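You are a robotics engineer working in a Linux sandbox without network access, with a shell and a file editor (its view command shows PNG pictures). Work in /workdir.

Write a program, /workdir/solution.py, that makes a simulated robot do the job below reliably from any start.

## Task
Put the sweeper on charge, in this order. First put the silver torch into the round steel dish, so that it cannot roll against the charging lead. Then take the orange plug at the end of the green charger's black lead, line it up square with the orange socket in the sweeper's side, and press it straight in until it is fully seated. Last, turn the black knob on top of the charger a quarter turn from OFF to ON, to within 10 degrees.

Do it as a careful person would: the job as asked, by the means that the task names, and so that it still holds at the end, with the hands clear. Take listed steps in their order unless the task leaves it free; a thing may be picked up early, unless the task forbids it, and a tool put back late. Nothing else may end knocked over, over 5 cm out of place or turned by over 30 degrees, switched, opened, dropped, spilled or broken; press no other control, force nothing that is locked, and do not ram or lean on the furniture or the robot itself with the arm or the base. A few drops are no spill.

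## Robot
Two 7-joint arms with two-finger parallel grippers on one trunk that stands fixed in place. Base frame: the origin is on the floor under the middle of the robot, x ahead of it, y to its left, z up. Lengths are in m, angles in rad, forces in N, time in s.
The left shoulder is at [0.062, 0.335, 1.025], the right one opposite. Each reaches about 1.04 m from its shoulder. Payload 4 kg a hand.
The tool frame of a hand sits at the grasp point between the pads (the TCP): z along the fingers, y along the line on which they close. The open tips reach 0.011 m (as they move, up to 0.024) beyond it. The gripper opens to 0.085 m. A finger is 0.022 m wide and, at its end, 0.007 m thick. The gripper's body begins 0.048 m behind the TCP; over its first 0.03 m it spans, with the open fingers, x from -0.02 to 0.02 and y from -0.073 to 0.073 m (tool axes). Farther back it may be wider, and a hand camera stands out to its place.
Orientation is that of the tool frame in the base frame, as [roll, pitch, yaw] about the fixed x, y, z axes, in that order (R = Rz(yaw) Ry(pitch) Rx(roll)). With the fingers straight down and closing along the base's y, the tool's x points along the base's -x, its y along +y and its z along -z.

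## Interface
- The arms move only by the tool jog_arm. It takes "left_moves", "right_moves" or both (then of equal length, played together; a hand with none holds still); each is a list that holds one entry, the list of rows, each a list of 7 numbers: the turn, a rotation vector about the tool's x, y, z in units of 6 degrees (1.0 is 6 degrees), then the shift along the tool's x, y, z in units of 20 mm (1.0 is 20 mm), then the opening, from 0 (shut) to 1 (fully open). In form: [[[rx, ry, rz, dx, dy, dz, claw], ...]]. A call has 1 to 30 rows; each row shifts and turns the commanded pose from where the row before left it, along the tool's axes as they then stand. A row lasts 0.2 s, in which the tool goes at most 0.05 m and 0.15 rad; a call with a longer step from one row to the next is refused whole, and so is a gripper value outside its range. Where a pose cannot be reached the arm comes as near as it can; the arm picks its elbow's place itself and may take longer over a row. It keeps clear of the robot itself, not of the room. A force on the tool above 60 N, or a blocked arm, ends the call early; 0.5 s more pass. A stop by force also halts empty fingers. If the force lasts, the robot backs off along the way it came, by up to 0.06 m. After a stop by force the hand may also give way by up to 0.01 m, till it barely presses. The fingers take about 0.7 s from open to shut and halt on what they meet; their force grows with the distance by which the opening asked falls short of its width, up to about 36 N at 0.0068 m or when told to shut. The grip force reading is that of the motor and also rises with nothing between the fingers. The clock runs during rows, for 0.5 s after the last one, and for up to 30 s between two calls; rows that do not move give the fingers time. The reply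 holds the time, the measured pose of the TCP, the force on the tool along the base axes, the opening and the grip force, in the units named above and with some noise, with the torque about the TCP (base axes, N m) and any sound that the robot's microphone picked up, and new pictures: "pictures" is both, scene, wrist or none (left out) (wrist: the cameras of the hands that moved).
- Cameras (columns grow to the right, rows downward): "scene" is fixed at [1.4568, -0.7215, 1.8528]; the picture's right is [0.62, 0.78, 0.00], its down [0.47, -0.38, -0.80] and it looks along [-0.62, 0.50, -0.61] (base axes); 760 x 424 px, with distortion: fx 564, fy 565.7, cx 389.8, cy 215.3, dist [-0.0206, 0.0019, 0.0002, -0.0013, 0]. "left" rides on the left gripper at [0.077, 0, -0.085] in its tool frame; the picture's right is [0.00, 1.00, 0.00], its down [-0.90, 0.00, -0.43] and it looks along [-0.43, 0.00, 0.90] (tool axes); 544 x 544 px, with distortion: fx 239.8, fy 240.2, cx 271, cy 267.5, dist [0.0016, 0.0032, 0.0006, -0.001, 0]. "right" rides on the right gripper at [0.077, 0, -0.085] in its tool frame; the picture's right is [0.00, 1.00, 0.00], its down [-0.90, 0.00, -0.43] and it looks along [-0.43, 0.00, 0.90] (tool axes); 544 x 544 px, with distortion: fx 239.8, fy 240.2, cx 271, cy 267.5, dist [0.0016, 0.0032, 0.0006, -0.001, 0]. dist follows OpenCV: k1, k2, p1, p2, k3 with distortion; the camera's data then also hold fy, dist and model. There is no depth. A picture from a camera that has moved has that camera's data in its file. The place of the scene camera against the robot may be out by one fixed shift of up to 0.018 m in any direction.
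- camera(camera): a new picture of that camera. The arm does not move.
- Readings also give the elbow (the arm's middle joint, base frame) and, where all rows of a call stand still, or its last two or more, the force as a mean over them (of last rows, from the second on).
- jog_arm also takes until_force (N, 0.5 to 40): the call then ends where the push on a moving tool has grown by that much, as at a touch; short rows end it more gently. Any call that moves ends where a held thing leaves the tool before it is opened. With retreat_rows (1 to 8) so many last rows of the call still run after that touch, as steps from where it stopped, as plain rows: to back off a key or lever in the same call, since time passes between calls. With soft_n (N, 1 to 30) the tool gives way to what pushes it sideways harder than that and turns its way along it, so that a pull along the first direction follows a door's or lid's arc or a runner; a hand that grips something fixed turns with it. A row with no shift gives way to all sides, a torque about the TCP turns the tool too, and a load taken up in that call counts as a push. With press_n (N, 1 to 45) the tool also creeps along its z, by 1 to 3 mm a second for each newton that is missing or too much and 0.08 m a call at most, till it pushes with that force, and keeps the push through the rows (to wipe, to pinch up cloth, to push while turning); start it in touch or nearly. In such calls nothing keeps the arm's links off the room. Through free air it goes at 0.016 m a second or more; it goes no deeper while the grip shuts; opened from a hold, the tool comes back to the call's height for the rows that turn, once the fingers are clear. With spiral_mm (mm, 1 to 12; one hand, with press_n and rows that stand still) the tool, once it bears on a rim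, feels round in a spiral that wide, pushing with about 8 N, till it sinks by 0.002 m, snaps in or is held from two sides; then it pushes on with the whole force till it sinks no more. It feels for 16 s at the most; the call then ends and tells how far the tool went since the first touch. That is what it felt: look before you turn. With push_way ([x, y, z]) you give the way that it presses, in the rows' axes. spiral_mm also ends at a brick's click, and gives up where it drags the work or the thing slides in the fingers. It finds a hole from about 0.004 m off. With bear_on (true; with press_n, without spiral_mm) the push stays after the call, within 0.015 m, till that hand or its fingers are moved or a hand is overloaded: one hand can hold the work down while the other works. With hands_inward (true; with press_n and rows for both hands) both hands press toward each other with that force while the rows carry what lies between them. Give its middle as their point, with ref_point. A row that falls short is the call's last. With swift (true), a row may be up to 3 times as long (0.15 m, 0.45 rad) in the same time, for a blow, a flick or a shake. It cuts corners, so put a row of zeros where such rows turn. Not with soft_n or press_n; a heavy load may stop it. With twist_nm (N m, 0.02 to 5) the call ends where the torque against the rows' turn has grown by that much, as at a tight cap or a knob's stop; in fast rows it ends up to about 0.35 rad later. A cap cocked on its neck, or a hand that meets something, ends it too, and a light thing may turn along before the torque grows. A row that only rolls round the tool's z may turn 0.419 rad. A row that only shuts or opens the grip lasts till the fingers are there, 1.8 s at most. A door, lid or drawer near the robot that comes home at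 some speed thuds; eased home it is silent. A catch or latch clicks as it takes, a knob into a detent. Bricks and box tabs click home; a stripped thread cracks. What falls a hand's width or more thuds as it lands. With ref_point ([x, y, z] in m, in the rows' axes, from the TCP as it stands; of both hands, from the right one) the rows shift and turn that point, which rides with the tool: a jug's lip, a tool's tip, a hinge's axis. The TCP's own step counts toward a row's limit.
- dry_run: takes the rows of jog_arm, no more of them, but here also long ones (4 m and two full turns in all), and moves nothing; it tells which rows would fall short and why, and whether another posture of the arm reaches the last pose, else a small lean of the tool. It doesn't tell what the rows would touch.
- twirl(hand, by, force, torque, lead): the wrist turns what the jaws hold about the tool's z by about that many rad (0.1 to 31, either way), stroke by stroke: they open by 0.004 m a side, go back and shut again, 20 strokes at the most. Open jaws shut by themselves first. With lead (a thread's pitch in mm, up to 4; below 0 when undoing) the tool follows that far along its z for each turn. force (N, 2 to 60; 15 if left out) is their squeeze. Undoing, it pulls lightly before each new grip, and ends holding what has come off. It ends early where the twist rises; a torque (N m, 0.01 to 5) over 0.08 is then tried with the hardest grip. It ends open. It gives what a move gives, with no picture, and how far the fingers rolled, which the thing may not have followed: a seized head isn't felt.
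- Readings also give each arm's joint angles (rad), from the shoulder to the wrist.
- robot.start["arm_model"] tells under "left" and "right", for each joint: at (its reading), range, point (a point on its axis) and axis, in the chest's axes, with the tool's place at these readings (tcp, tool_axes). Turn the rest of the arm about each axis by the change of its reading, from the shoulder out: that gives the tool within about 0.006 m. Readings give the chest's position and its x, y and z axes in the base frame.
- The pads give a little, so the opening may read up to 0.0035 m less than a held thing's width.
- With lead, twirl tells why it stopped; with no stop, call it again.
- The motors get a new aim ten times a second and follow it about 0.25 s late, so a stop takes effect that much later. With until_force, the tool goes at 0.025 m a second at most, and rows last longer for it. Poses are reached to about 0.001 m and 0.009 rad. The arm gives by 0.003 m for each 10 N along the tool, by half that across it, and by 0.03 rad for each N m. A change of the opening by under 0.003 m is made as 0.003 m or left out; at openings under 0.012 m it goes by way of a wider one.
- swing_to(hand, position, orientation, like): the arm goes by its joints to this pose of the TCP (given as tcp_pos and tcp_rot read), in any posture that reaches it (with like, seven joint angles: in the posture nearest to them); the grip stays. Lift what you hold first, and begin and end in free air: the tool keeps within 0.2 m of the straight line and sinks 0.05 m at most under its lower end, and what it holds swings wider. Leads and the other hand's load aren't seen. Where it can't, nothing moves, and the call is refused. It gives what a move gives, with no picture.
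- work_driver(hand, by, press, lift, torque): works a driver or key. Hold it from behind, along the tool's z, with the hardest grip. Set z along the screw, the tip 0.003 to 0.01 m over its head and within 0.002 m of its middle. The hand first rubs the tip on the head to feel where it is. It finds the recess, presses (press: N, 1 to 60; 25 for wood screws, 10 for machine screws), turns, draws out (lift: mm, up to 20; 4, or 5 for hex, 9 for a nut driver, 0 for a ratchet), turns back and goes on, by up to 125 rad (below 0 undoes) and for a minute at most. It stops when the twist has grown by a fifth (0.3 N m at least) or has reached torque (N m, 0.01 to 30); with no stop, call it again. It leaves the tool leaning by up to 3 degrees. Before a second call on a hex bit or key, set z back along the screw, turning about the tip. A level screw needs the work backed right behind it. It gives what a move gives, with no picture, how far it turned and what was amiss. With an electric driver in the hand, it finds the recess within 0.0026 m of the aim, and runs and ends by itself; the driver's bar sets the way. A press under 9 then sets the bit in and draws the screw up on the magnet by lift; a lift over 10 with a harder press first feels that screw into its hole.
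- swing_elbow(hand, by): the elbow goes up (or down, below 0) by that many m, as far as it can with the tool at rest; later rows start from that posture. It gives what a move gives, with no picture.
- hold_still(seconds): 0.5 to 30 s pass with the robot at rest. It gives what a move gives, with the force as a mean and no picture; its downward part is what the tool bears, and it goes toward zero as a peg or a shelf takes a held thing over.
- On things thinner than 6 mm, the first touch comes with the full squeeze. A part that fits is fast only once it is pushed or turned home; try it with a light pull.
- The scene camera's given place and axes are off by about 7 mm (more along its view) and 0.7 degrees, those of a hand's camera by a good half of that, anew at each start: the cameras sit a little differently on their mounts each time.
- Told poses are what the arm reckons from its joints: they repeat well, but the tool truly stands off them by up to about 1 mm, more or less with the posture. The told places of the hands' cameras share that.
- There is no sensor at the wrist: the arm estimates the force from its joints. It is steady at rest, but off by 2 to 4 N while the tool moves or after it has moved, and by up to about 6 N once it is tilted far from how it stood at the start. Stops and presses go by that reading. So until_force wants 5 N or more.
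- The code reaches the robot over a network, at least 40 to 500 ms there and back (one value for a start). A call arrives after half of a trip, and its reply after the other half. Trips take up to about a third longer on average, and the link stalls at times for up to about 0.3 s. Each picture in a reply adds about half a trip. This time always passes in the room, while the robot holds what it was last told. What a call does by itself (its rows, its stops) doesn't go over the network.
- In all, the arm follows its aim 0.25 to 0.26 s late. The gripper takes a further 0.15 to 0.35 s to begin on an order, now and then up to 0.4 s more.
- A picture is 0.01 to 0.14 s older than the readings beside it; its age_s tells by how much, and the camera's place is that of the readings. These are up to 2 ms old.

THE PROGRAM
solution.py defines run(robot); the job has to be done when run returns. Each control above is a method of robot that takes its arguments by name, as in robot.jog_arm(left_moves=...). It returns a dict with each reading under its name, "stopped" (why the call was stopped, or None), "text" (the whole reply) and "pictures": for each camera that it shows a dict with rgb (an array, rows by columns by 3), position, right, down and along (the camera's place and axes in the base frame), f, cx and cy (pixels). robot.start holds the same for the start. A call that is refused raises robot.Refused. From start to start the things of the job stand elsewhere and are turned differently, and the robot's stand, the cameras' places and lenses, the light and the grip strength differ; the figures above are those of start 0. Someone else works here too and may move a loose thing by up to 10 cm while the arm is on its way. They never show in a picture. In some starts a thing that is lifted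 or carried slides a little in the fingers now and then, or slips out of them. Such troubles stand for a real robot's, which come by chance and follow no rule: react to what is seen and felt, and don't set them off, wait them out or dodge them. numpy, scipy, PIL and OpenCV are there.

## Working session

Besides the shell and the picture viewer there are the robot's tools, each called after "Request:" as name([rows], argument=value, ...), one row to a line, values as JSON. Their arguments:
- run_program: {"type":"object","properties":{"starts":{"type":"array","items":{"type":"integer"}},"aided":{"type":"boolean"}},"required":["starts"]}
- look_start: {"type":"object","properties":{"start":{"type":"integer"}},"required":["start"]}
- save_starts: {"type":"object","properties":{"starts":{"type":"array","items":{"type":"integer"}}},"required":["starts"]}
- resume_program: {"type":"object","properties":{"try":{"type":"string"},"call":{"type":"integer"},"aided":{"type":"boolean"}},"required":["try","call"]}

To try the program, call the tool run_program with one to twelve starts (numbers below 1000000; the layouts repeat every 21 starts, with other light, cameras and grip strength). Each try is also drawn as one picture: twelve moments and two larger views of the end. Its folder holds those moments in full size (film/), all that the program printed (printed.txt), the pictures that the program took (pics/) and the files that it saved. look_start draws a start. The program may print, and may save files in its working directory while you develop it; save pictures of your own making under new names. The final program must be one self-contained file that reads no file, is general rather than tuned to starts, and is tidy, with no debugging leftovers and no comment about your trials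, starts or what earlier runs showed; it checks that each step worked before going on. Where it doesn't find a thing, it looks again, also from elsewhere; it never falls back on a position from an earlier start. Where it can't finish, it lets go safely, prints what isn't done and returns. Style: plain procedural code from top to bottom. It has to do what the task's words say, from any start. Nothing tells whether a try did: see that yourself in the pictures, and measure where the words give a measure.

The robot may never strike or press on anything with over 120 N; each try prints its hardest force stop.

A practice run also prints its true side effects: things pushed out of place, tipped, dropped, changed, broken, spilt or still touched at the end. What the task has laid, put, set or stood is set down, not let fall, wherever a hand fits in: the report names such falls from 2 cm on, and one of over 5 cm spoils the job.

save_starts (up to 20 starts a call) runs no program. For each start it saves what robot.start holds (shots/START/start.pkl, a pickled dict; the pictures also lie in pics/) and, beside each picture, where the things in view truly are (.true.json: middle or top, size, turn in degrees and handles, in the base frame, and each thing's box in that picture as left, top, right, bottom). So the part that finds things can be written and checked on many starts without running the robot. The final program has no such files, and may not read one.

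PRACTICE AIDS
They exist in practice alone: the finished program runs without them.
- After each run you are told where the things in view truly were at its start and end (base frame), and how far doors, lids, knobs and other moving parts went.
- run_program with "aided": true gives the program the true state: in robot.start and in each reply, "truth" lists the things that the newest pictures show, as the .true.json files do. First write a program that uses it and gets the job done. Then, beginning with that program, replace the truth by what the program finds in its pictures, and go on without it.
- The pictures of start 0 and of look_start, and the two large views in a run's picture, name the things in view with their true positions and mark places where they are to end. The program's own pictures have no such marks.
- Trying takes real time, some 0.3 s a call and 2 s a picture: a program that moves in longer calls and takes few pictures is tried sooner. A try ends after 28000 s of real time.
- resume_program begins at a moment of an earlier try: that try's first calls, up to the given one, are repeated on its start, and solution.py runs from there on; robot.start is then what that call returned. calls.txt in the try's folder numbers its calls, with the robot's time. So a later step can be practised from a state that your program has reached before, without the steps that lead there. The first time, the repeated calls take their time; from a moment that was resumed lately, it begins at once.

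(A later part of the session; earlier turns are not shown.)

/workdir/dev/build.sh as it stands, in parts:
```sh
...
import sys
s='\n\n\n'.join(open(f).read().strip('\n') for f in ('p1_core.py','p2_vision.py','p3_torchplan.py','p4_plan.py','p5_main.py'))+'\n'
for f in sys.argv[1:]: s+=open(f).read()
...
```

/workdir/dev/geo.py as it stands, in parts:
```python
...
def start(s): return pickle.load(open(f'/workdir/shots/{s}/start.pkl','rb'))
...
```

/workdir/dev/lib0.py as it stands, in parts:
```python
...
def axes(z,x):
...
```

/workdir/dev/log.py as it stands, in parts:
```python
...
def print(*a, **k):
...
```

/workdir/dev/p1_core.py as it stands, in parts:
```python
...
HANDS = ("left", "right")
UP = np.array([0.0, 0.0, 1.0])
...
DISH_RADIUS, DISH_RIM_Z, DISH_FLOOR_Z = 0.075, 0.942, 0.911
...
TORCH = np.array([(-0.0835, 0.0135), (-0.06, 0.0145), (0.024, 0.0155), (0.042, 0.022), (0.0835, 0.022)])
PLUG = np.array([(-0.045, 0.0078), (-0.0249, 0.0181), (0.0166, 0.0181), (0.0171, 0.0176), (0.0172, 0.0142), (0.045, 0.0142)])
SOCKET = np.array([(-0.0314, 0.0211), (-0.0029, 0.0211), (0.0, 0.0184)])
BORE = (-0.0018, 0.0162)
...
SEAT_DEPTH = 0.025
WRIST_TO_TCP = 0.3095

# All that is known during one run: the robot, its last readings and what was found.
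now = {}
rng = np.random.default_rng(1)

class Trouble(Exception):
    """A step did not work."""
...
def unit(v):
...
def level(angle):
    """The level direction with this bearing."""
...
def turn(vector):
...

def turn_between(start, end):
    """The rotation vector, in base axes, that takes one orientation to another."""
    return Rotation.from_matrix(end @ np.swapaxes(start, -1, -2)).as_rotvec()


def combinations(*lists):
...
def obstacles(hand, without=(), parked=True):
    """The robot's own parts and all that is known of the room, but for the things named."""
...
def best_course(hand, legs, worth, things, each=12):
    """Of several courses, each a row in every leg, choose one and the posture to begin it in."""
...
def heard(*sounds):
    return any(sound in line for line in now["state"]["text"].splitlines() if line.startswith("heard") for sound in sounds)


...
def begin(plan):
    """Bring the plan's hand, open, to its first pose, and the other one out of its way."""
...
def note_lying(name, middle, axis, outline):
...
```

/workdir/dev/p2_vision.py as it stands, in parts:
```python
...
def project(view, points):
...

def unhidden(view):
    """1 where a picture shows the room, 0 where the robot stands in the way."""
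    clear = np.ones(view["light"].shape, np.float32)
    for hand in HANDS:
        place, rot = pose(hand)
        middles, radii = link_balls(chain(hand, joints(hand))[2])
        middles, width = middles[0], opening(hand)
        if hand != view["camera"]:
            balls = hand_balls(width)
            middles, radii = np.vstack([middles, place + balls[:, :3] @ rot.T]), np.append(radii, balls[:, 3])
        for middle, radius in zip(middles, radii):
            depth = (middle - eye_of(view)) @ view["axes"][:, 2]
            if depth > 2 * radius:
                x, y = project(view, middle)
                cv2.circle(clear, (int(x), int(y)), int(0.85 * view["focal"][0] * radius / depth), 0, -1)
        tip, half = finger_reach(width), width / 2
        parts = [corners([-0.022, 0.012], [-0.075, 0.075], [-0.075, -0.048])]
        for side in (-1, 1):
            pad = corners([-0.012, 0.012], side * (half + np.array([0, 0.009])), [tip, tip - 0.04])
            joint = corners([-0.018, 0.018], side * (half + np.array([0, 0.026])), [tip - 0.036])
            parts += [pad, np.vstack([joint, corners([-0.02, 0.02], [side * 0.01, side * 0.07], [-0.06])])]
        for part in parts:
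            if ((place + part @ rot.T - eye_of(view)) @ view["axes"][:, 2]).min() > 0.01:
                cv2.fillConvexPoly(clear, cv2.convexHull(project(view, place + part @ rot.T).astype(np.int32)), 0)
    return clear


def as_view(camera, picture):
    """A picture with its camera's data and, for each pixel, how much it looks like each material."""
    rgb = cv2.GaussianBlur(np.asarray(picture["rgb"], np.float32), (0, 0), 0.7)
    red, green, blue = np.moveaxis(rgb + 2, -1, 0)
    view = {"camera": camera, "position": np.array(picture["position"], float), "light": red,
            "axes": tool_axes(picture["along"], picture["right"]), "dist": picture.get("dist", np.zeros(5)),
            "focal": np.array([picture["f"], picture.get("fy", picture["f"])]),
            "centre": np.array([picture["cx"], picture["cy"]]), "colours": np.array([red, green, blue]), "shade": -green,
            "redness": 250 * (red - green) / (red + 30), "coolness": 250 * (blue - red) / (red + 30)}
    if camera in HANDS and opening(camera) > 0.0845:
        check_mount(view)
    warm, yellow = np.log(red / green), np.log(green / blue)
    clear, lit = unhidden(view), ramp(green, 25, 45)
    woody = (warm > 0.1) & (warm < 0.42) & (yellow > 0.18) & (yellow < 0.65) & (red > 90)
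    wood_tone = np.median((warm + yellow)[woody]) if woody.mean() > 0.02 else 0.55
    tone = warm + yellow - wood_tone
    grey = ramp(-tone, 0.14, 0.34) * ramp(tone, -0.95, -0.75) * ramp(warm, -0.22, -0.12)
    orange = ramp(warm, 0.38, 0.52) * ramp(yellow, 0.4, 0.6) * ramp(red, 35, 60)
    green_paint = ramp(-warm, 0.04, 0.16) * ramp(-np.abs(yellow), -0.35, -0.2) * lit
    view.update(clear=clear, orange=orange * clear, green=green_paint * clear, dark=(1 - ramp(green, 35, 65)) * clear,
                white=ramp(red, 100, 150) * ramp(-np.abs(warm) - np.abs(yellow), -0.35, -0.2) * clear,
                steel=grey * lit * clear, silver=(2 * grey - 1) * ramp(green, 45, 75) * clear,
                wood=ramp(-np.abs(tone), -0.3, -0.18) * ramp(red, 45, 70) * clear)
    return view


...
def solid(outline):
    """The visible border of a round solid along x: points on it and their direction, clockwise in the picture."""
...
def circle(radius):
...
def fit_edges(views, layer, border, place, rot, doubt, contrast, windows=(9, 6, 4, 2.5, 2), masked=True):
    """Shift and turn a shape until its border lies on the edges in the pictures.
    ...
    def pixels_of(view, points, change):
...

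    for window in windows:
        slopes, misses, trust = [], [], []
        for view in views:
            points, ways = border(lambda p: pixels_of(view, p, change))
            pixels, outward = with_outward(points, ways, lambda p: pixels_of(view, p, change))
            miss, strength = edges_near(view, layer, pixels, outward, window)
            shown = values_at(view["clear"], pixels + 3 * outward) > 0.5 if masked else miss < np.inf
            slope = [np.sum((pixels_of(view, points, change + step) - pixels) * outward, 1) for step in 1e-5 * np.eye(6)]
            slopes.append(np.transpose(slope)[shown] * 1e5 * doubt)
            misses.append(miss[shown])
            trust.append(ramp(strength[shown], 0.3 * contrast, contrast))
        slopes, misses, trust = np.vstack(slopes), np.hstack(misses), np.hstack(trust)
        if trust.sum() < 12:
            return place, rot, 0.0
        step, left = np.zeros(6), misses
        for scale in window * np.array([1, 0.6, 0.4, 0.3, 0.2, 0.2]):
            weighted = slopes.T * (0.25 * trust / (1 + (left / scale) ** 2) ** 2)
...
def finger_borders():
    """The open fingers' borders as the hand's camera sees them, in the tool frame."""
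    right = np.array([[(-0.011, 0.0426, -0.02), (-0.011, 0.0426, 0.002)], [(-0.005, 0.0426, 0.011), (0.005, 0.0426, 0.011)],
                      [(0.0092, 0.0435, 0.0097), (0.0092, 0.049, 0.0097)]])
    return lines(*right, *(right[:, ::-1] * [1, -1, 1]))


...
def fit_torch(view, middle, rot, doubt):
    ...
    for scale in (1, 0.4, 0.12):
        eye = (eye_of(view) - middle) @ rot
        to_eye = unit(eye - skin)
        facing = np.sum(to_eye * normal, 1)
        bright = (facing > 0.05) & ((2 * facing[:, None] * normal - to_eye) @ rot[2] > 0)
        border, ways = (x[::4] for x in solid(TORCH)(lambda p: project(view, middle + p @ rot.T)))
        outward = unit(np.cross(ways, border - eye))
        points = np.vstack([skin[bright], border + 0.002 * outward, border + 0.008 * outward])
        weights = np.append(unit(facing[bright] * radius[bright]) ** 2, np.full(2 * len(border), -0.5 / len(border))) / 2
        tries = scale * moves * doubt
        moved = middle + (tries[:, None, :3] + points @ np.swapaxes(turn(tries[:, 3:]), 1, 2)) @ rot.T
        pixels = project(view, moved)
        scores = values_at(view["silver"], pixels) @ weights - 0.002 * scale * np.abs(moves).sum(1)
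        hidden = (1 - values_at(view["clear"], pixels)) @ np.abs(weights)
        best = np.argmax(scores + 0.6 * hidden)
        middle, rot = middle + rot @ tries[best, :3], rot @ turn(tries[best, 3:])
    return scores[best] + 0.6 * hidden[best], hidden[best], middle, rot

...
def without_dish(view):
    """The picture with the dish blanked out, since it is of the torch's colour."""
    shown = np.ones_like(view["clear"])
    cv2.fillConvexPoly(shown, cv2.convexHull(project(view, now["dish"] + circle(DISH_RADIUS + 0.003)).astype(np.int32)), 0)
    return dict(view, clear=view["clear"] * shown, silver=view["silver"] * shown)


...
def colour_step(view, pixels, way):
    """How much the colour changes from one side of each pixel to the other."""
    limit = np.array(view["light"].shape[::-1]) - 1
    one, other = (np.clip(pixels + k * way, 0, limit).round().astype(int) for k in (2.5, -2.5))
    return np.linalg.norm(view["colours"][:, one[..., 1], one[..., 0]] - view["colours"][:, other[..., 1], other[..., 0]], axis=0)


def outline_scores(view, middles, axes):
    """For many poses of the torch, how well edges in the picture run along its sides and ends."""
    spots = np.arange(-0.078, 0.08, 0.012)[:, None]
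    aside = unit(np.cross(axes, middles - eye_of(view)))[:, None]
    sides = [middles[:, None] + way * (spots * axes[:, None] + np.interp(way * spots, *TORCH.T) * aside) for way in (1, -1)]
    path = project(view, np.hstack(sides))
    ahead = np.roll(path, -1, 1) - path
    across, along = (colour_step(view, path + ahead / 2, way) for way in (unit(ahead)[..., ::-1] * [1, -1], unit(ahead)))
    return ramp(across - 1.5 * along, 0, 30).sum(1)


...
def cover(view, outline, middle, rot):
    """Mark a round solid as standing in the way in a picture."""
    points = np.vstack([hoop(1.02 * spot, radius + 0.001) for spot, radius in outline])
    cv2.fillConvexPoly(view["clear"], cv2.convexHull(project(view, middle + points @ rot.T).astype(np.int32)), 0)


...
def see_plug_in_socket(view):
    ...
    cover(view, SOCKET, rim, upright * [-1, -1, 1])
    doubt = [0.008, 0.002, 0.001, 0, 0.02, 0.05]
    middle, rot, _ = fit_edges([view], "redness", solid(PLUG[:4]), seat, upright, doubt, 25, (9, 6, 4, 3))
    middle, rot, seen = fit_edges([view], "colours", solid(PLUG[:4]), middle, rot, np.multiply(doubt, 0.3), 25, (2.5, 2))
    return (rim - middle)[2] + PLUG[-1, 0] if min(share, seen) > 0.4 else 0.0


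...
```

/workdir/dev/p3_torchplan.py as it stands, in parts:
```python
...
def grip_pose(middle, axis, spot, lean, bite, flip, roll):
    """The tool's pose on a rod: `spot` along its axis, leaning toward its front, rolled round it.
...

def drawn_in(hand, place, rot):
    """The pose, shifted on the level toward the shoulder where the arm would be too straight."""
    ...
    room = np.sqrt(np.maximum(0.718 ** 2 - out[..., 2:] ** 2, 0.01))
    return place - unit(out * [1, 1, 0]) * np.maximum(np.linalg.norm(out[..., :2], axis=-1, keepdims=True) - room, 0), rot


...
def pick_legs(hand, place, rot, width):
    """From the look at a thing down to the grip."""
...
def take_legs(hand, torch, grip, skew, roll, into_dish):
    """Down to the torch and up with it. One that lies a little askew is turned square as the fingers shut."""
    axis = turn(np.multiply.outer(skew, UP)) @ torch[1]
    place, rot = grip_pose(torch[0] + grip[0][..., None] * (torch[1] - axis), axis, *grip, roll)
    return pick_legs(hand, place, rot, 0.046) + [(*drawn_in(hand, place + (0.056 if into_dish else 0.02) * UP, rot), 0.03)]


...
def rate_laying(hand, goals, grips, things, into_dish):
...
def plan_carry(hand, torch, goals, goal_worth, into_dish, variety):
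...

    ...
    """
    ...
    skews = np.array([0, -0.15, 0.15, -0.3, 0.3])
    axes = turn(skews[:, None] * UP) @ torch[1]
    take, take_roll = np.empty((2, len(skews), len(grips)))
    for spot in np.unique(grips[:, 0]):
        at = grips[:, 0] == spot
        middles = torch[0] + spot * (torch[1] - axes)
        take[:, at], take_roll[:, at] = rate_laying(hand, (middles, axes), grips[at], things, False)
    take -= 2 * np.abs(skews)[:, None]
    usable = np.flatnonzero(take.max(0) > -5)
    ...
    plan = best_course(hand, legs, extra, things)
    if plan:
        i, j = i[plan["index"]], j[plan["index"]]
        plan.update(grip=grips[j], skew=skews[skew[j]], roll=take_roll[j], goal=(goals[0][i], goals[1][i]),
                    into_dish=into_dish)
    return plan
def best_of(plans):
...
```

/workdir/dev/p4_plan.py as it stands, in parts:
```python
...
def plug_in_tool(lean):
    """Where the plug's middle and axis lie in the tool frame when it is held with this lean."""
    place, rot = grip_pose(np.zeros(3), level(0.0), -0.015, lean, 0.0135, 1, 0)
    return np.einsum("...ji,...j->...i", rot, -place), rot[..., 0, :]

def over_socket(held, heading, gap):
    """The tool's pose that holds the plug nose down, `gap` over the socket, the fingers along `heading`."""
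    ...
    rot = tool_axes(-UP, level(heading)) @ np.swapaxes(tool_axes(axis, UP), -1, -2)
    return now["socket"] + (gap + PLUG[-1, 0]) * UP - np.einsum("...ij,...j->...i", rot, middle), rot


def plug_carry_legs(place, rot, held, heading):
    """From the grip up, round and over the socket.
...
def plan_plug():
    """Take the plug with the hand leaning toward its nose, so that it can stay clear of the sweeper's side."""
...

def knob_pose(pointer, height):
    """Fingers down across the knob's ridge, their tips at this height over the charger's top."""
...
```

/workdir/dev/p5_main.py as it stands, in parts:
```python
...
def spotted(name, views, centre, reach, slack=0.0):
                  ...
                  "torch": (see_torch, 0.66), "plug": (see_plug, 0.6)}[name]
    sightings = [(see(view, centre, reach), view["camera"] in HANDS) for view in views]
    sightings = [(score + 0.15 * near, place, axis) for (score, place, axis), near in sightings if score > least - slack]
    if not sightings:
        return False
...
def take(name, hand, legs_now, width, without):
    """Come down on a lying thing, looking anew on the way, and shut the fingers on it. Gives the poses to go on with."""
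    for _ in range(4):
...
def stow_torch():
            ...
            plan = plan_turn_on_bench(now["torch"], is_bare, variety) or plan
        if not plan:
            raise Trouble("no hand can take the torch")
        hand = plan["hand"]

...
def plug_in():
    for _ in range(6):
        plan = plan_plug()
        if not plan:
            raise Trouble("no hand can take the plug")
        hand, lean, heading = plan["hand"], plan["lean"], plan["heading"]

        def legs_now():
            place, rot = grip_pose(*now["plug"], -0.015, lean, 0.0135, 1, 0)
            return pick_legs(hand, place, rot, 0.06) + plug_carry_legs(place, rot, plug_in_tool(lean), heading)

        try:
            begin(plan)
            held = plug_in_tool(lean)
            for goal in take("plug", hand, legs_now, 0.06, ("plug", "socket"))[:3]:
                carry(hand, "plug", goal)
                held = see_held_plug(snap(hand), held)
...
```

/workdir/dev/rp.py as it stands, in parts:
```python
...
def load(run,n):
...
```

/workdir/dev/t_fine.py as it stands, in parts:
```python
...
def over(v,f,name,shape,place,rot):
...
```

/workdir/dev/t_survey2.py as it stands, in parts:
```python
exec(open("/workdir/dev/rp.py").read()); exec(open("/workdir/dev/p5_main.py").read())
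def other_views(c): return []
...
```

```bash
cd /workdir && grep -E "DROPPED|see plug|plan " runs/021_start*/log.txt | grep -v -E "scene|right -0" | cut -c1-210
```

```text
runs/021_start15/log.txt:       see plug left 0.81 [0.6919 0.1061 0.918 ] 45 err [ 2.9 -2.9  0. ] yaw -0.3 tilt 90
runs/021_start15/log.txt:   0.0 plan {'hand': 'left', 'q': [0.76, 0.78, -0.03, 0.99, -2.38, -1.42, 1.44], 'ease': 0.7, 'score': 0.56, 'lean': 0.73, 'heading': 0.78}
runs/021_start15/log.txt:       see plug left 1.04 [0.6874 0.1076 0.918 ] 45 err [-1.6 -1.4  0. ] yaw 0.2 tilt 90
runs/021_start15/log.txt:       see plug left 1.04 [0.688 0.108 0.918] 45 err [-1. -1. -0.] yaw 0.0 tilt 90
runs/021_start15/log.txt:  61.7 DROPPED plug {'centre': [0.584, 0.277, 0.96], 'yaw': 97.0, 'tilt': 35, 'foot_top_z': [0.91, 1.009], '_n': 7}
runs/021_start15/log.txt:       see plug right 0.99 [0.7505 0.0431 0.918 ] 27 err [-1.5  2.1 -1. ] yaw 0.7 tilt 90
runs/021_start15/log.txt:  91.5 plan {'hand': 'left', 'q': [0.73, 0.78, -0.05, 1.0, -2.36, -1.2, 1.68], 'ease': 0.7, 'score': 0.57, 'lean': 0.73, 'heading': 0.78}
runs/021_start15/log.txt:       see plug left 0.99 [0.7496 0.0397 0.918 ] 26 err [-2.4 -1.3 -1. ] yaw -0.0 tilt 90
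runs/021_start15/log.txt:       see plug left 1.00 [0.7502 0.0402 0.9181] 26 err [-1.8 -0.8 -0.9] yaw -0.1 tilt 90
runs/021_start15/log.txt: 179.0 plan {'hand': 'right', 'q': [0.22, 0.19, -0.1, 1.52, 0.02, 1.43, -1.11], 'ease': 0.68, 'score': 0.62, 'flip': 3.14}
runs/021_start17/log.txt:       see plug left 0.83 [0.6848 0.1084 0.918 ] 44 err [-4.2 -0.6  0. ] yaw -0.6 tilt 90
runs/021_start17/log.txt:   0.0 plan {'hand': 'left', 'q': [0.57, 0.78, -0.37, 0.96, -2.26, -1.51, 1.43], 'ease': 0.65, 'score': 0.43, 'lean': 0.63, 'heading': 0.78}
runs/021_start17/log.txt:       see plug left 1.01 [0.6892 0.109  0.918 ] 45 err [0.2 0.  0. ] yaw -0.0 tilt 90
runs/021_start17/log.txt:       see plug left 1.03 [0.6894 0.109  0.9182] 45 err [0.4 0.  0.2] yaw -0.0 tilt 90
runs/021_start17/log.txt:  57.0 DROPPED plug {'centre': [0.563, 0.346, 0.955], 'yaw': 93.0, 'tilt': 38, 'foot_top_z': [0.907, 1.003], '_n': 7}
runs/021_start17/log.txt:       see plug left 1.01 [0.7341 0.0346 0.918 ] 37 err [ 1.1 -0.4 -1. ] yaw 0.3 tilt 90
runs/021_start17/log.txt:  73.6 plan {'hand': 'left', 'q': [0.67, 0.96, -0.34, 0.58, -2.24, -1.57, 1.66], 'ease': 0.67, 'score': 0.47, 'lean': 0.63, 'heading': 0.78}
runs/021_start17/log.txt:       see plug left 1.02 [0.7339 0.0349 0.918 ] 37 err [ 0.9 -0.1 -1. ] yaw 0.3 tilt 90
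runs/021_start17/log.txt:       see plug left 1.03 [0.7322 0.0345 0.9181] 37 err [-0.8 -0.5 -0.9] yaw 0.0 tilt 90
runs/021_start17/log.txt: 143.2 plan {'hand': 'right', 'q': [0.32, 0.18, 0.02, 1.54, -0.0, 1.43, 2.05], 'ease': 0.64, 'score': 0.62, 'flip': 0.0}
runs/021_start9/log.txt:       see plug left 0.79 [0.7338 0.1431 0.918 ] 45 err [ 8.8 -0.9  0. ] yaw -0.0 tilt 90
runs/021_start9/log.txt:   0.0 plan {'hand': 'left', 'q': [0.66, 0.8, -0.05, 0.95, -2.36, -1.38, 1.51], 'ease': 0.66, 'score': 0.52, 'lean': 0.73, 'heading': 0.78}
runs/021_start9/log.txt:       see plug left 1.04 [0.724  0.1439 0.918 ] 45 err [-1.  -0.1  0. ] yaw 0.4 tilt 90
runs/021_start9/log.txt:       see plug left 1.05 [0.7247 0.1449 0.9182] 46 err [-0.3  0.9  0.2] yaw 0.9 tilt 90
runs/021_start9/log.txt:  60.3 DROPPED plug {'centre': [0.59, 0.431, 0.954], 'yaw': 94.0, 'tilt': 35, 'foot_top_z': [0.904, 1.003], '_n': 7}
runs/021_start9/log.txt:       see plug left 1.01 [0.7523 0.0797 0.918 ] 42 err [ 1.3  1.7 -1. ] yaw 1.2 tilt 90
runs/021_start9/log.txt:  78.0 plan {'hand': 'left', 'q': [0.72, 0.94, -0.05, 0.67, -2.37, -1.49, 1.6], 'ease': 0.67, 'score': 0.55, 'lean': 0.73, 'heading': 0.78}
runs/021_start9/log.txt:       see plug left 1.02 [0.7499 0.0789 0.918 ] 42 err [-1.1  0.9 -1. ] yaw 0.8 tilt 90
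runs/021_start9/log.txt:       see plug left 1.02 [0.7504 0.0782 0.9181] 42 err [-0.6  0.2 -0.9] yaw 0.7 tilt 90
runs/021_start9/log.txt: 149.9 plan {'hand': 'right', 'q': [0.41, 0.3, 0.1, 1.37, -0.03, 1.47, 2.04], 'ease': 0.64, 'score': 0.61, 'flip': 0.0}
```

View /workdir/runs/021_start9/film.png

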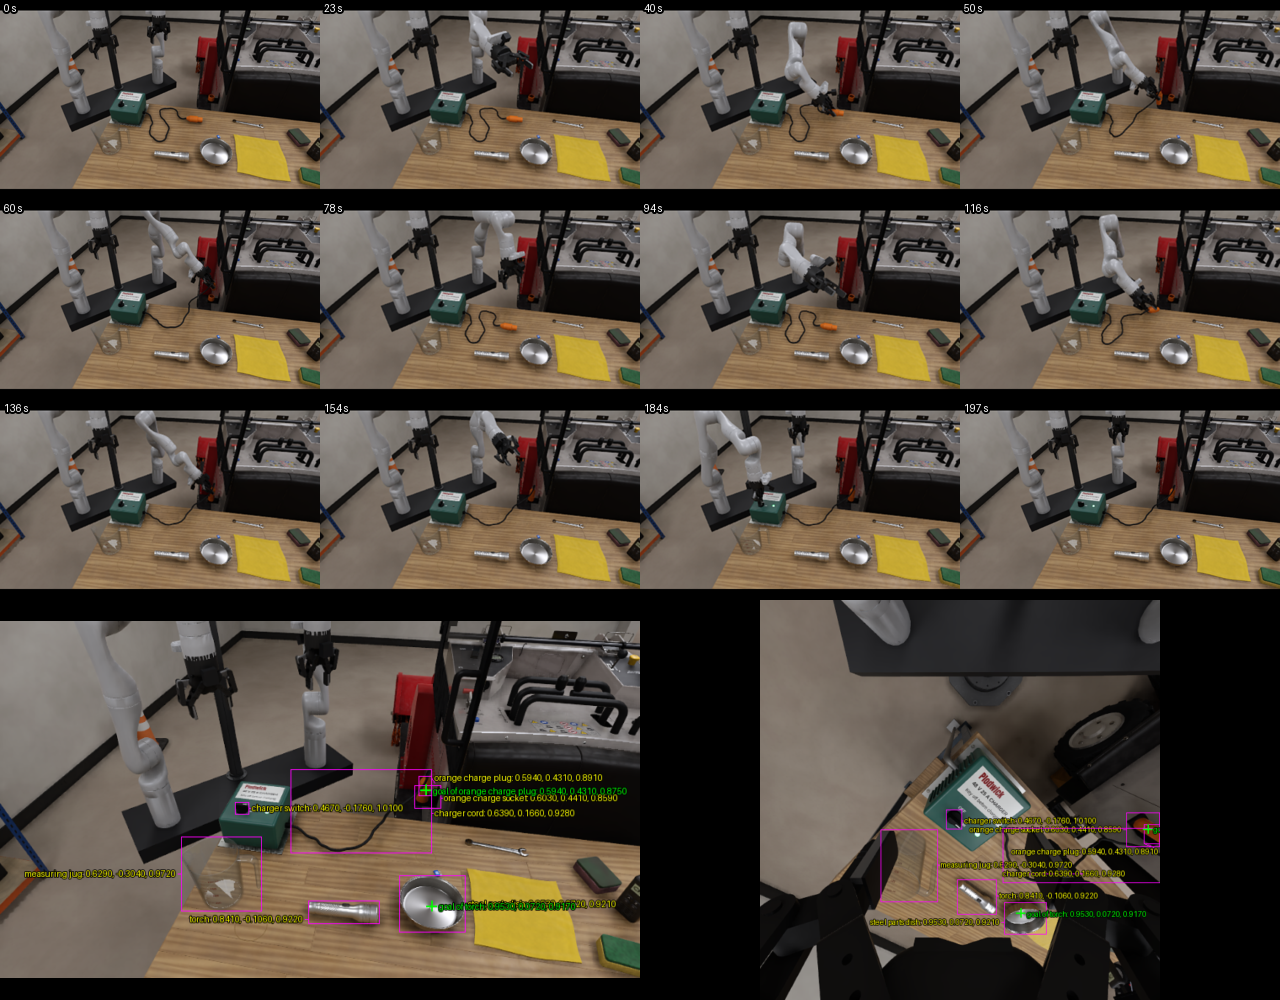

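```bash
cd /workdir/dev && cat > /tmp/t21.py <<'EOF'
exec(open('/workdir/dev/rp.py').read())
import sys,re,time
r=np.random.default_rng(5)
for run in sys.argv[1:]:
    n=int(re.findall(r'snap (\d+) \w+ look_at',open(f'/workdir/runs/{run}/log.txt').read())[-1])
    v=load(run,n); m,a=now['plug']; bad=0; t0=time.time()
    for k in range(24):
        while True:
            d=r.uniform(0.02,0.1)*level(r.uniform(0,7)); y=r.uniform(-1,1)*np.radians(50)
            loc=(m+d-now['knob'])@turn(UP*now['angle'])
            if loc[0]>-0.1: break
        note_lying('plug',m+d,turn(UP*y)@a,PLUG)
        p=plan_plug()
        if not p: bad+=1; print('  none',np.round(d@turn(UP*now['angle']),3),round(np.degrees(y)), 'dish dist %.3f'%np.linalg.norm((m+d-now['dish'])[:2]))
    print(run,'angle %.0f'%np.degrees(now['angle']),'bad',bad,'of 24; %.1f s each'%((time.time()-t0)/24),flush=True)
EOF
(python3 /tmp/t21.py 017_start23 017_start27 017_start30 > /tmp/o1.txt 2>&1 &) ; python3 /tmp/t21.py 017_start24 017_start31 017_start18 > /tmp/o2.txt 2>&1; sleep 20; cat /tmp/o1.txt /tmp/o2.txt
```

```text
  none [0.05  0.016 0.   ] -45 dish dist 0.262
  none [-0.016 -0.099  0.   ] -27 dish dist 0.369
  none [ 0.041 -0.006  0.   ] -44 dish dist 0.278
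  none [ 0.073 -0.015  0.   ] -27 dish dist 0.252
  none [ 0.09  -0.018  0.   ] -48 dish dist 0.237
  none [-0.05   0.068  0.   ] -35 dish dist 0.353
  none [-0.056 -0.023  0.   ] -26 dish dist 0.375
  none [0.021 0.005 0.   ] -41 dish dist 0.294
017_start23 angle 1 bad 8 of 24; 2.4 s each
  none [-0.027 -0.016  0.   ] -24 dish dist 0.277
  none [-0.044 -0.04   0.   ] -39 dish dist 0.304
  none [0.02  0.006 0.   ] -35 dish dist 0.226
  none [0.005 0.037 0.   ] -45 dish dist 0.226
  none [-0.043 -0.014  0.   ] -45 dish dist 0.291
017_start27 angle -0 bad 5 of 24; 2.2 s each
  none [-0.038  0.063  0.   ] 49 dish dist 0.245
  none [-0.017  0.013  0.   ] 36 dish dist 0.239
  none [ 0.015 -0.051  0.   ] 48 dish dist 0.244
  none [0.008 0.093 0.   ] 35 dish dist 0.197
017_start30 angle -45 bad 4 of 24; 4.3 s each
  none [ 0.059 -0.08   0.   ] -27 dish dist 0.251
017_start24 angle -45 bad 1 of 24; 4.9 s each
  none [0.037 0.028 0.   ] -31 dish dist 0.190
  none [-0.027 -0.016  0.   ] -24 dish dist 0.266
  none [-0.044 -0.04   0.   ] -39 dish dist 0.293
  none [0.025 0.    0.   ] -30 dish dist 0.214
  none [0.02  0.006 0.   ] -35 dish dist 0.215
  none [0.005 0.037 0.   ] -45 dish dist 0.215
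  none [-0.043 -0.014  0.   ] -45 dish dist 0.280
017_start31 angle -0 bad 7 of 24; 1.8 s each
  none [-0.015  0.053  0.   ] -45 dish dist 0.320
  none [-0.023  0.027  0.   ] -41 dish dist 0.334
  none [-0.064 -0.029  0.   ] -40 dish dist 0.389
017_start18 angle -1 bad 3 of 24; 2.2 s each
```

```bash
cd /workdir/dev && python3 - <<'EOF'
def sub(f,a,b):
    s=open(f).read(); assert s.count(a)==1,(f,a,s.count(a)); open(f,'w').write(s.replace(a,b))
sub('p3_torchplan.py','''def drawn_in(hand''','''def squared(middle, axis, spot, skew):
    """Middle and axis of a lying rod once the shutting fingers have turned it by `skew` about `spot`."""
    turned = turn(np.multiply.outer(skew, UP)) @ axis
    return middle + np.asarray(spot)[..., None] * (axis - turned), turned


def drawn_in(hand''')
sub('p3_torchplan.py','''    """Down to the torch and up with it. One that lies a little askew is turned square as the fingers shut."""
    axis = turn(np.multiply.outer(skew, UP)) @ torch[1]
    place, rot = grip_pose(torch[0] + grip[0][..., None] * (torch[1] - axis), axis, *grip, roll)
    return pick_legs(hand, place, rot, 0.046) + [(*drawn_in(hand, place + (0.056 if into_dish else 0.02) * UP, rot), 0.03)]
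''','''    """Down to the torch and up with it."""
    place, rot = grip_pose(*squared(*torch, grip[0], skew), *grip, roll)
    lifted = drawn_in(hand, place + (0.056 if into_dish else 0.02) * UP, rot)
    return pick_legs(hand, place, rot, 0.046) + [(*lifted, 0.03)]
''')
sub('p3_torchplan.py','''    axes = turn(skews[:, None] * UP) @ torch[1]
    take, take_roll''','''    take, take_roll''')
sub('p3_torchplan.py','''        middles = torch[0] + spot * (torch[1] - axes)
        take[:, at], take_roll[:, at] = rate_laying(hand, (middles, axes), grips[at], things, False)
''','''        take[:, at], take_roll[:, at] = rate_laying(hand, squared(*torch, spot, skews), grips[at], things, False)
''')
s=open('p4_plan.py').read()
a=s.index('def plug_carry_legs'); b=s.index('def knob_pose')
s=s[:a]+'''def plug_legs(hand, lean, heading, skew):
    """Down to the plug, then up, round and over the socket.

    The hand has to turn over. The plug's tail passes on the bench's side, or the lead would wind round the wrist.
    """
    place, rot = grip_pose(*squared(*now["plug"], PLUG_SPOT, skew), PLUG_SPOT, lean, PLUG_BITE, 1, 0 * lean)
    held = plug_in_tool(lean)
    hover, goal = over_socket(held, heading, 0.04)
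    short = turn_between(rot, goal)
    long = short - 2 * np.pi * unit(short)
    tail_short, tail_long = (-applied(turn(way / 2) @ rot, held[1]) @ level(now["angle"]) for way in (short, long))
    twist = np.where((tail_long - tail_short > np.pi - np.linalg.norm(short, axis=-1))[..., None], long, short)
    lifted = place + 0.05 * UP
    edge = lifted + 0.45 * (hover - lifted) * [1, 1, 0] - 0.03 * level(now["angle"] + np.pi / 2) + 0.01 * UP
    carrying = [(lifted, rot), ((lifted + edge) / 2, turn(twist / 2) @ rot), (edge, goal), (hover, goal)]
    return pick_legs(hand, place, rot, 0.06) + [(*leg, 0.036) for leg in carrying]


def over_lead(heading):
    """The shift that lifts the empty hand from beside the socket so high that no swing can catch the lead."""
    return 0.11 * UP - 0.05 * level(heading)


def plan_plug():
    """Take the plug with the hand leaning toward its nose, so that it can stay clear of the sweeper's side."""
    lean, off_square = combinations(np.radians([36, 42, 48]), np.radians([-30, -15, 0, 15, 30, 45, 50, 55]))
    heading = now["angle"] + np.pi / 2 + off_square
    seat, goal = over_socket(plug_in_tool(lean), heading, -SEAT_DEPTH)
    back = seat - 0.09 * goal[:, :, 2]
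    seating = [(spot, goal, 0.052) for spot in (seat, back, back + over_lead(heading))]
    worth = -0.5 * np.abs(off_square) - 0.5 * np.abs(lean - np.radians(42))
    for skew in (0, 0.25, -0.25, 0.45, -0.45):
        plan = best_of(best_course(hand, plug_legs(hand, lean, heading, skew) + seating, worth,
                                   obstacles(hand, without=("plug", "socket")), 32) for hand in HANDS)
        if plan:
            return dict(plan, lean=lean[plan["index"]], heading=heading[plan["index"]], skew=skew)
    raise Trouble("no hand can take the plug")


'''+s[b:]
open('p4_plan.py','w').write(s)
sub('p4_plan.py','''    place, rot = grip_pose(np.zeros(3), level(0.0), -0.015, lean, 0.0135, 1, 0)
    return np.einsum("...ji,...j->...i", rot, -place), rot[..., 0, :]''','''    place, rot = grip_pose(np.zeros(3), level(0.0), PLUG_SPOT, lean, PLUG_BITE, 1, 0)
    return applied(np.swapaxes(rot, -1, -2), -place), rot[..., 0, :]''')
sub('p4_plan.py','''np.einsum("...ij,...j->...i", rot, middle), rot''','''applied(rot, middle), rot''')
sub('p1_core.py','''def turn_between(start, end):''','''def applied(rots, vectors):
    """Each vector turned by its own rotation matrix."""
    return np.einsum("...ij,...j->...i", rots, vectors)


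def turn_between(start, end):''')
sub('p1_core.py','''WRIST_TO_TCP = 0.3095
''','''WRIST_TO_TCP = 0.3095

# Where along its axis the plug is held, and how far the pads reach past that axis (m).
PLUG_SPOT, PLUG_BITE = -0.015, 0.0135
''')
sub('p5_main.py','''        plan = plan_plug()
        if not plan:
            raise Trouble("no hand can take the plug")
        hand, lean, heading = plan["hand"], plan["lean"], plan["heading"]

        def legs_now():
            place, rot = grip_pose(*now["plug"], -0.015, lean, 0.0135, 1, 0)
            return pick_legs(hand, place, rot, 0.06) + plug_carry_legs(place, rot, plug_in_tool(lean), heading)

        try:
            begin(plan)
            held = plug_in_tool(lean)
            for goal in take("plug", hand, legs_now, 0.06, ("plug", "socket"))[:3]:
''','''        plan = plan_plug()
        hand, heading, held = plan["hand"], plan["heading"], plug_in_tool(plan["lean"])

        def legs_now():
            return plug_legs(hand, plan["lean"], heading, plan["skew"])

        try:
            begin(plan)
            for goal in take("plug", hand, legs_now, 0.06, ("plug", "socket"))[:3]:
''')
sub('p4_plan.py','''    if plan:
        plan["flip"] = flip[plan["index"]]
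    return plan''','''    if not plan:
        raise Trouble("no hand can reach the knob")
    return dict(plan, flip=flip[plan["index"]])''')
sub('p5_main.py','''        if not plan:
            raise Trouble("no hand can reach the knob")
''','')
EOF
cat vis.py; sed -i 's/p=plan_plug()/p=tryplan()/; s/^r=np.random/def tryplan():\n    try: return plan_plug()\n    except Trouble: return None\nr=np.random/' /tmp/t21.py
(python3 /tmp/t21.py 017_start23 017_start27 > /tmp/o1.txt 2>&1 &) ; python3 /tmp/t21.py 017_start30 017_start31 > /tmp/o2.txt 2>&1; sleep 5; cat /tmp/o1.txt /tmp/o2.txt; awk 'length>120{print FILENAME":"FNR": "length}' p*.py
```

```text
import sys,time; sys.path.insert(0,'/workdir/dev')
import geo
for f in ('p1_core','p2_vision'): exec(open(f'/workdir/dev/{f}.py').read())
np.set_printoptions(precision=4,suppress=True,linewidth=200)
def init(st):
    now.clear(); now.update(state=st,room={},arms={h:read_arm(st['arm_model'][h],np.array(st['chest position'])) for h in HANDS},width={h:.085 for h in HANDS},mount={c:np.zeros(3) for c in ('scene',)+HANDS},backlit={},mount_share={}); now["home"]={h:joints(h) for h in HANDS}
def draw(im,px,col=(0,255,0),k=1):
    for x,y in px: cv2.circle(im,(int((x+.5)*k*8-4),int((y+.5)*k*8-4)),8,col,-1,cv2.LINE_AA,3)
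  none [-0.05   0.068  0.   ] -35 dish dist 0.353
017_start23 angle 1 bad 1 of 24; 3.1 s each
017_start27 angle -0 bad 0 of 24; 2.9 s each
017_start30 angle -45 bad 0 of 24; 5.3 s each
017_start31 angle -0 bad 0 of 24; 2.9 s each
p1_core.py:17: 125
p1_core.py:393: 123
p2_vision.py:62: 121
p2_vision.py:226: 121
p2_vision.py:244: 124
p2_vision.py:296: 121
p2_vision.py:339: 123
p2_vision.py:364: 130
p2_vision.py:371: 124
p2_vision.py:374: 121
p2_vision.py:491: 121
p3_torchplan.py:26: 122
p5_main.py:47: 121
p5_main.py:96: 121
```

```bash
cd /workdir/dev && python3 - <<'EOF'
def sub(f,a,b):
    s=open(f).read(); assert s.count(a)==1,(f,a,s.count(a)); open(f,'w').write(s.replace(a,b))
sub('p1_core.py','(0.0166, 0.0181), (0.0171, 0.0176), (0.0172, 0.0142), (0.045, 0.0142)])','(0.0166, 0.0181), (0.0171, 0.0176),\n                 (0.0172, 0.0142), (0.045, 0.0142)])')
sub('p1_core.py','''    return any(sound in line for line in now["state"]["text"].splitlines() if line.startswith("heard") for sound in sounds)''','''    noises = " ".join(line for line in now["state"]["text"].splitlines() if line.startswith("heard"))
    return any(sound in noises for sound in sounds)''')
sub('p2_vision.py','''            "centre": np.array([picture["cx"], picture["cy"]]), "colours": np.array([red, green, blue]), "shade": -green,
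            "redness": 250 * (red - green) / (red + 30), "coolness": 250 * (blue - red) / (red + 30)}''','''            "centre": np.array([picture["cx"], picture["cy"]]), "colours": np.array([red, green, blue]),
            "shade": -green, "redness": 250 * (red - green) / (red + 30), "coolness": 250 * (blue - red) / (red + 30)}''')
sub('p2_vision.py','''            slope = [np.sum((pixels_of(view, points, change + step) - pixels) * outward, 1) for step in 1e-5 * np.eye(6)]
            slopes.append(np.transpose(slope)[shown] * 1e5 * doubt)''','''            moved = np.array([pixels_of(view, points, change + step) for step in 1e-5 * np.eye(6)])
            slopes.append(np.sum((moved - pixels) * outward, -1).T[shown] * 1e5 * doubt)''')
sub('p2_vision.py','''    right = np.array([[(-0.011, 0.0426, -0.02), (-0.011, 0.0426, 0.002)], [(-0.005, 0.0426, 0.011), (0.005, 0.0426, 0.011)],
''','''    right = np.array([[(-0.011, 0.0426, -0.02), (-0.011, 0.0426, 0.002)],
                      [(-0.005, 0.0426, 0.011), (0.005, 0.0426, 0.011)],
''')
sub('p2_vision.py','''        weights = np.append(unit(facing[bright] * radius[bright]) ** 2, np.full(2 * len(border), -0.5 / len(border))) / 2
''','''        inside = unit(facing[bright] * radius[bright]) ** 2
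        weights = np.append(inside, np.full(2 * len(border), -0.5 / len(border))) / 2
''')
sub('p2_vision.py','''    cv2.fillConvexPoly(shown, cv2.convexHull(project(view, now["dish"] + circle(DISH_RADIUS + 0.003)).astype(np.int32)), 0)
''','''    blank_out(shown, project(view, now["dish"] + circle(DISH_RADIUS + 0.003)))
''')
sub('p2_vision.py','''                cv2.fillConvexPoly(clear, cv2.convexHull(project(view, place + part @ rot.T).astype(np.int32)), 0)''','''                blank_out(clear, project(view, place + part @ rot.T))''')
sub('p2_vision.py','''    cv2.fillConvexPoly(view["clear"], cv2.convexHull(project(view, middle + points @ rot.T).astype(np.int32)), 0)''','''    blank_out(view["clear"], project(view, middle + points @ rot.T))''')
sub('p2_vision.py','''def unhidden(view):''','''def blank_out(mask, pixels):
    cv2.fillConvexPoly(mask, cv2.convexHull(pixels.astype(np.int32)), 0)


def unhidden(view):''')
sub('p2_vision.py','''    one, other = (np.clip(pixels + k * way, 0, limit).round().astype(int) for k in (2.5, -2.5))
    return np.linalg.norm(view["colours"][:, one[..., 1], one[..., 0]] - view["colours"][:, other[..., 1], other[..., 0]], axis=0)''','''    sides = (np.clip(pixels + k * way, 0, limit).round().astype(int) for k in (2.5, -2.5))
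    one, other = (view["colours"][:, side[..., 1], side[..., 0]] for side in sides)
    return np.linalg.norm(one - other, axis=0)''')
sub('p2_vision.py','''    sides = [middles[:, None] + way * (spots * axes[:, None] + np.interp(way * spots, *TORCH.T) * aside) for way in (1, -1)]
    path = project(view, np.hstack(sides))
    ahead = np.roll(path, -1, 1) - path
    across, along = (colour_step(view, path + ahead / 2, way) for way in (unit(ahead)[..., ::-1] * [1, -1], unit(ahead)))
''','''    sides = [way * (spots * axes[:, None] + np.interp(way * spots, *TORCH.T) * aside) for way in (1, -1)]
    path = project(view, middles[:, None] + np.hstack(sides))
    ahead = np.roll(path, -1, 1) - path
    across = colour_step(view, path + ahead / 2, unit(ahead)[..., ::-1] * [1, -1])
    along = colour_step(view, path + ahead / 2, unit(ahead))
''')
sub('p2_vision.py','''    middle, rot, seen = fit_edges([view], "colours", solid(PLUG[:4]), middle, rot, np.multiply(doubt, 0.3), 25, (2.5, 2))''','''    middle, rot, seen = fit_edges([view], "colours", solid(PLUG[:4]), middle, rot, 0.3 * doubt, 25, (2.5, 2))''')
sub('p2_vision.py','''    doubt = [0.008, 0.002, 0.001, 0, 0.02, 0.05]''','''    doubt = np.array([0.008, 0.002, 0.001, 0, 0.02, 0.05])''')
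sub('p3_torchplan.py','''    return place - unit(out * [1, 1, 0]) * np.maximum(np.linalg.norm(out[..., :2], axis=-1, keepdims=True) - room, 0), rot''','''    excess = np.maximum(np.linalg.norm(out[..., :2], axis=-1, keepdims=True) - room, 0)
    return place - excess * unit(out * [1, 1, 0]), rot''')
sub('p5_main.py','''    sightings = [(see(view, centre, reach), view["camera"] in HANDS) for view in views]
    sightings = [(score + 0.15 * near, place, axis) for (score, place, axis), near in sightings if score > least - slack]
''','''    sightings = []
    for view in views:
        score, place, axis = see(view, centre, reach)
        if score > least - slack:
            sightings.append((score + 0.15 * (view["camera"] in HANDS), place, axis))
''')
sub('p5_main.py','''    """Come down on a lying thing, looking anew on the way, and shut the fingers on it. Gives the poses to go on with."""''','''    """Come down on a lying thing, looking anew on the way, and grip it. Gives the poses to go on with."""''')
EOF
awk 'length>120{print FILENAME":"FNR": "length}' p*.py
cat > inj3.py <<'EOF'

INJ = {}
_legs0, _plug_in0 = plug_legs, plug_in
def plug_legs(hand, lean, heading, skew): return _legs0(hand, lean, heading, INJ['mode'] or skew)
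def stow_torch(): pass
def plug_in():
    if INJ['mode']: _plug_in0()
_run2 = run
def run(robot):
    INJ.clear()
    t = {x['name']: x for x in robot.start['truth']}['torch']['centre']
    INJ['mode'] = MODES[round(t[0], 3), round(t[1], 3)]
    print('Mode', INJ['mode'])
    _run2(robot)
MODES = {(0.87, -0.203): 0.45, (0.869, -0.101): -0.45, (0.841, -0.106): 0}
EOF
./build.sh log.py inj3.py; python3 -m pyflakes <(cat p1_core.py p2_vision.py p3_torchplan.py p4_plan.py p5_main.py) 2>&1 | head
```

```text
1763 ../solution.py
python3.13: No module named pyflakes
```

Request:
run_program(starts=[15,17,9], aided=true)

```text
start 15: the program ran to its end; ended at 132 s after 53 calls; force stops 0; side effects: none; picture: runs/022_start15/film.png
truly, at the start (base frame, m): torch middle [0.87, -0.203, 0.922], turned 49.0 degrees; steel parts dish middle [0.941, -0.019, 0.921], turned 130.0 degrees; orange charge plug middle [0.689, 0.109, 0.918], turned -45.0 degrees; orange charge socket middle [0.568, 0.405, 0.859], turned -45.0 degrees; charger switch middle [0.431, -0.212, 1.01], turned to 0.0 degrees (shut 0.0, open 90.0)
truly, at the end (base frame, m): torch middle [0.87, -0.203, 0.922], turned 49.0 degrees; steel parts dish middle [0.941, -0.019, 0.921], turned 130.0 degrees; orange charge plug middle [0.559, 0.396, 0.891], turned 140.0 degrees; orange charge socket middle [0.568, 0.405, 0.859], turned -45.0 degrees; charger switch middle [0.432, -0.212, 1.01], turned to 90.0 degrees (shut 0.0, open 90.0); charger cord middle [0.606, 0.126, 0.933]
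truly, parts that move: charger switch turns from 0 (shut) to 90 (open) degrees: 0 at the start, 0 to 90 on the way, 90 at the end; red parking brake lever turns from 0 (shut) to 100 (open) degrees: -0 at the start, -0 to -0 on the way, -0 at the end; left drive lever turns from 0 (shut) to 12 (open) degrees: 0.1 at the start, 0.1 to 0.1 on the way, 0.1 at the end
Mode 0.45
The sweeper is on charge.

start 17: the program ran to its end; ended at 115 s after 48 calls; force stops 0; side effects: none; picture: runs/022_start17/film.png
truly, at the start (base frame, m): torch middle [0.869, -0.101, 0.922], turned -37.0 degrees; steel parts dish middle [0.938, 0.033, 0.921], turned 129.0 degrees; orange charge plug middle [0.689, 0.109, 0.918], turned -45.0 degrees; orange charge socket middle [0.568, 0.405, 0.859], turned -45.0 degrees; charger switch middle [0.431, -0.212, 1.01], turned to 0.0 degrees (shut 0.0, open 90.0); measuring jug middle [0.594, -0.339, 0.972], turned 55.0 degrees; charger cord middle [0.593, -0.041, 0.905]; sweeper key middle [0.594, 0.509, 1.165], turned -45.0 degrees; blue horn button middle [0.631, 0.48, 1.155], slid to -0.0 (shut 0.0, open 0.004); left cab door middle [0.562, 0.414, 1.581], turned to 0.0 degrees (shut 0.0, open 100.0)
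truly, at the end (base frame, m): torch middle [0.869, -0.101, 0.922], turned -37.0 degrees; steel parts dish middle [0.938, 0.033, 0.921], turned 129.0 degrees; orange charge plug middle [0.559, 0.396, 0.891], turned 132.0 degrees; orange charge socket middle [0.568, 0.405, 0.859], turned -45.0 degrees; charger switch middle [0.432, -0.212, 1.01], turned to 89.9 degrees (shut 0.0, open 90.0); measuring jug middle [0.594, -0.339, 0.972], turned 55.0 degrees; sweeper key middle [0.594, 0.509, 1.165], turned -45.0 degrees; blue horn button middle [0.631, 0.48, 1.155], slid to -0.0 (shut 0.0, open 0.004); charger cord middle [0.603, 0.126, 0.931]; left cab door middle [0.562, 0.414, 1.581], turned to 0.0 degrees (shut 0.0, open 100.0)
truly, parts that move: charger switch turns from 0 (shut) to 90 (open) degrees: 0 at the start, 0 to 89.9 on the way, 89.9 at the end; blue horn button slides from 0 (shut) to 4 (open) mm: -0 at the start, -0 to -0 on the way, -0 at the end; left cab door turns from 0 (shut) to 100 (open) degrees: 0 at the start, 0 to 0 on the way, 0 at the end; red parking brake lever turns from 0 (shut) to 100 (open) degrees: -0 at the start, -0 to -0 on the way, -0 at the end; left drive lever turns from 0 (shut) to 12 (open) degrees: 0.1 at the start, 0.1 to 0.1 on the way, 0.1 at the end; outlet flap turns from 0 (shut) to 85 (open) degrees: -0 at the start, -0 to -0 on the way, -0 at the end
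Mode -0.45
The sweeper is on charge.

start 9: the program ran to its end; ended at 35 s after 13 calls; force stops 0; side effects: none; picture: runs/022_start9/film.png
truly, at the start (base frame, m): torch middle [0.841, -0.106, 0.922], turned 45.0 degrees; steel parts dish middle [0.953, 0.072, 0.921], turned 122.0 degrees; orange charge plug middle [0.725, 0.144, 0.918], turned -45.0 degrees; orange charge socket middle [0.603, 0.441, 0.859], turned -45.0 degrees; charger switch middle [0.466, -0.176, 1.01], turned to 0.0 degrees (shut 0.0, open 90.0); measuring jug middle [0.629, -0.304, 0.972], turned 55.0 degrees
truly, at the end (base frame, m): torch middle [0.841, -0.106, 0.922], turned 45.0 degrees; steel parts dish middle [0.953, 0.072, 0.921], turned 122.0 degrees; orange charge plug middle [0.725, 0.144, 0.918], turned -45.0 degrees; orange charge socket middle [0.603, 0.441, 0.859], turned -45.0 degrees; charger switch middle [0.467, -0.176, 1.01], turned to 89.6 degrees (shut 0.0, open 90.0); measuring jug middle [0.629, -0.304, 0.972], turned 55.0 degrees
truly, parts that move: charger switch turns from 0 (shut) to 90 (open) degrees: 0 at the start, 0 to 89.6 on the way, 89.6 at the end
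Mode 0
The sweeper is on charge.
```

```bash
cd /workdir && grep -E "took|held|press_home|enter" runs/022_start1{5,7}/log.txt | cut -c1-190; python3 - <<'EOF'
import cv2,glob,numpy as np
ims=[]
for r in ('022_start9','021_start9'):
    f=sorted(glob.glob(f'/workdir/runs/{r}/s*.png'))[-1]; ims.append(cv2.imread(f))
cv2.imwrite('/workdir/dev/m1.png',np.hstack(ims))
EOF
```

```text
runs/022_start15/log.txt:  39.6 took plug 0.0393 [0.6774 0.0965 0.9306]
runs/022_start15/log.txt:       held [0.0089 0.002  0.0254] lean 42.2 y 0.141 tilt 89.3 ('true tilt', 90, 'err', array([-1.2, -1.4, -1.2]))
runs/022_start15/log.txt:       held [0.0096 0.0017 0.0259] lean 41.6 y 0.145 tilt 61.0 ('true tilt', 61, 'err', array([-0.5, -0.5, -0.4]))
runs/022_start15/log.txt:       held [0.0099 0.0029 0.0252] lean 43.0 y 0.154 tilt 9.4 ('true tilt', 9, 'err', array([-2.1, -0.7, -1. ]))
runs/022_start15/log.txt:       held [0.0095 0.0026 0.0257] lean 41.9 y 0.147 tilt 1.7 ('true tilt', 2, 'err', array([-1.7, -0.7, -1. ]))
runs/022_start15/log.txt:       held [0.0098 0.0029 0.0256] lean 41.9 y 0.144 tilt 0.1 ('true tilt', 0, 'err', array([-1.2, -0.4, -1. ]))
runs/022_start15/log.txt:       held [0.0094 0.0028 0.0254] lean 42.0 y 0.144 tilt 0.2 ('true tilt', 0, 'err', array([-1. ,  0.2, -0.6]))
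runs/022_start15/log.txt:  69.0 enter_socket True nose [-0.1  0.3 -8.9] [1.5 0.1 1.1]
runs/022_start15/log.txt:  73.3 press_home None nose [ -0.5  -0.3 -25.4] [ 1.2 -1.6  3. ]
runs/022_start17/log.txt:  33.5 took plug 0.0376 [0.6795 0.0984 0.9305]
runs/022_start17/log.txt:       held [ 0.0085 -0.0005  0.0244] lean 42.1 y -0.045 tilt 89.7 ('true tilt', 90, 'err', array([-0.3, -0.3, -0. ]))
runs/022_start17/log.txt:       held [ 0.0089 -0.0012  0.0237] lean 40.0 y -0.015 tilt 66.2 ('true tilt', 66, 'err', array([-0.8, -0.8, -0.7]))
runs/022_start17/log.txt:       held [ 0.0097 -0.0003  0.0234] lean 40.3 y -0.005 tilt 1.5 ('true tilt', 1, 'err', array([-0.8, -1.3, -0.9]))
runs/022_start17/log.txt:       held [ 0.0099 -0.0002  0.0239] lean 40.3 y -0.009 tilt 0.5 ('true tilt', 0, 'err', array([-0.8, -1. , -0.6]))
runs/022_start17/log.txt:       held [ 0.0098 -0.0002  0.0237] lean 40.4 y -0.006 tilt 0.3 ('true tilt', 1, 'err', array([-1.1, -0.5, -0.4]))
runs/022_start17/log.txt:       held [ 0.01   -0.0004  0.0234] lean 40.4 y -0.010 tilt 0.2 ('true tilt', 0, 'err', array([-0.6, -1.5, -0.6]))
runs/022_start17/log.txt:  57.6 enter_socket True nose [-0.4  0.3 -9.3] [ 2.5 -1.8 -1.6]
runs/022_start17/log.txt:  61.9 press_home None nose [  0.5  -0.7 -25.7] [ 3.3 -2.9 -0.5]
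```

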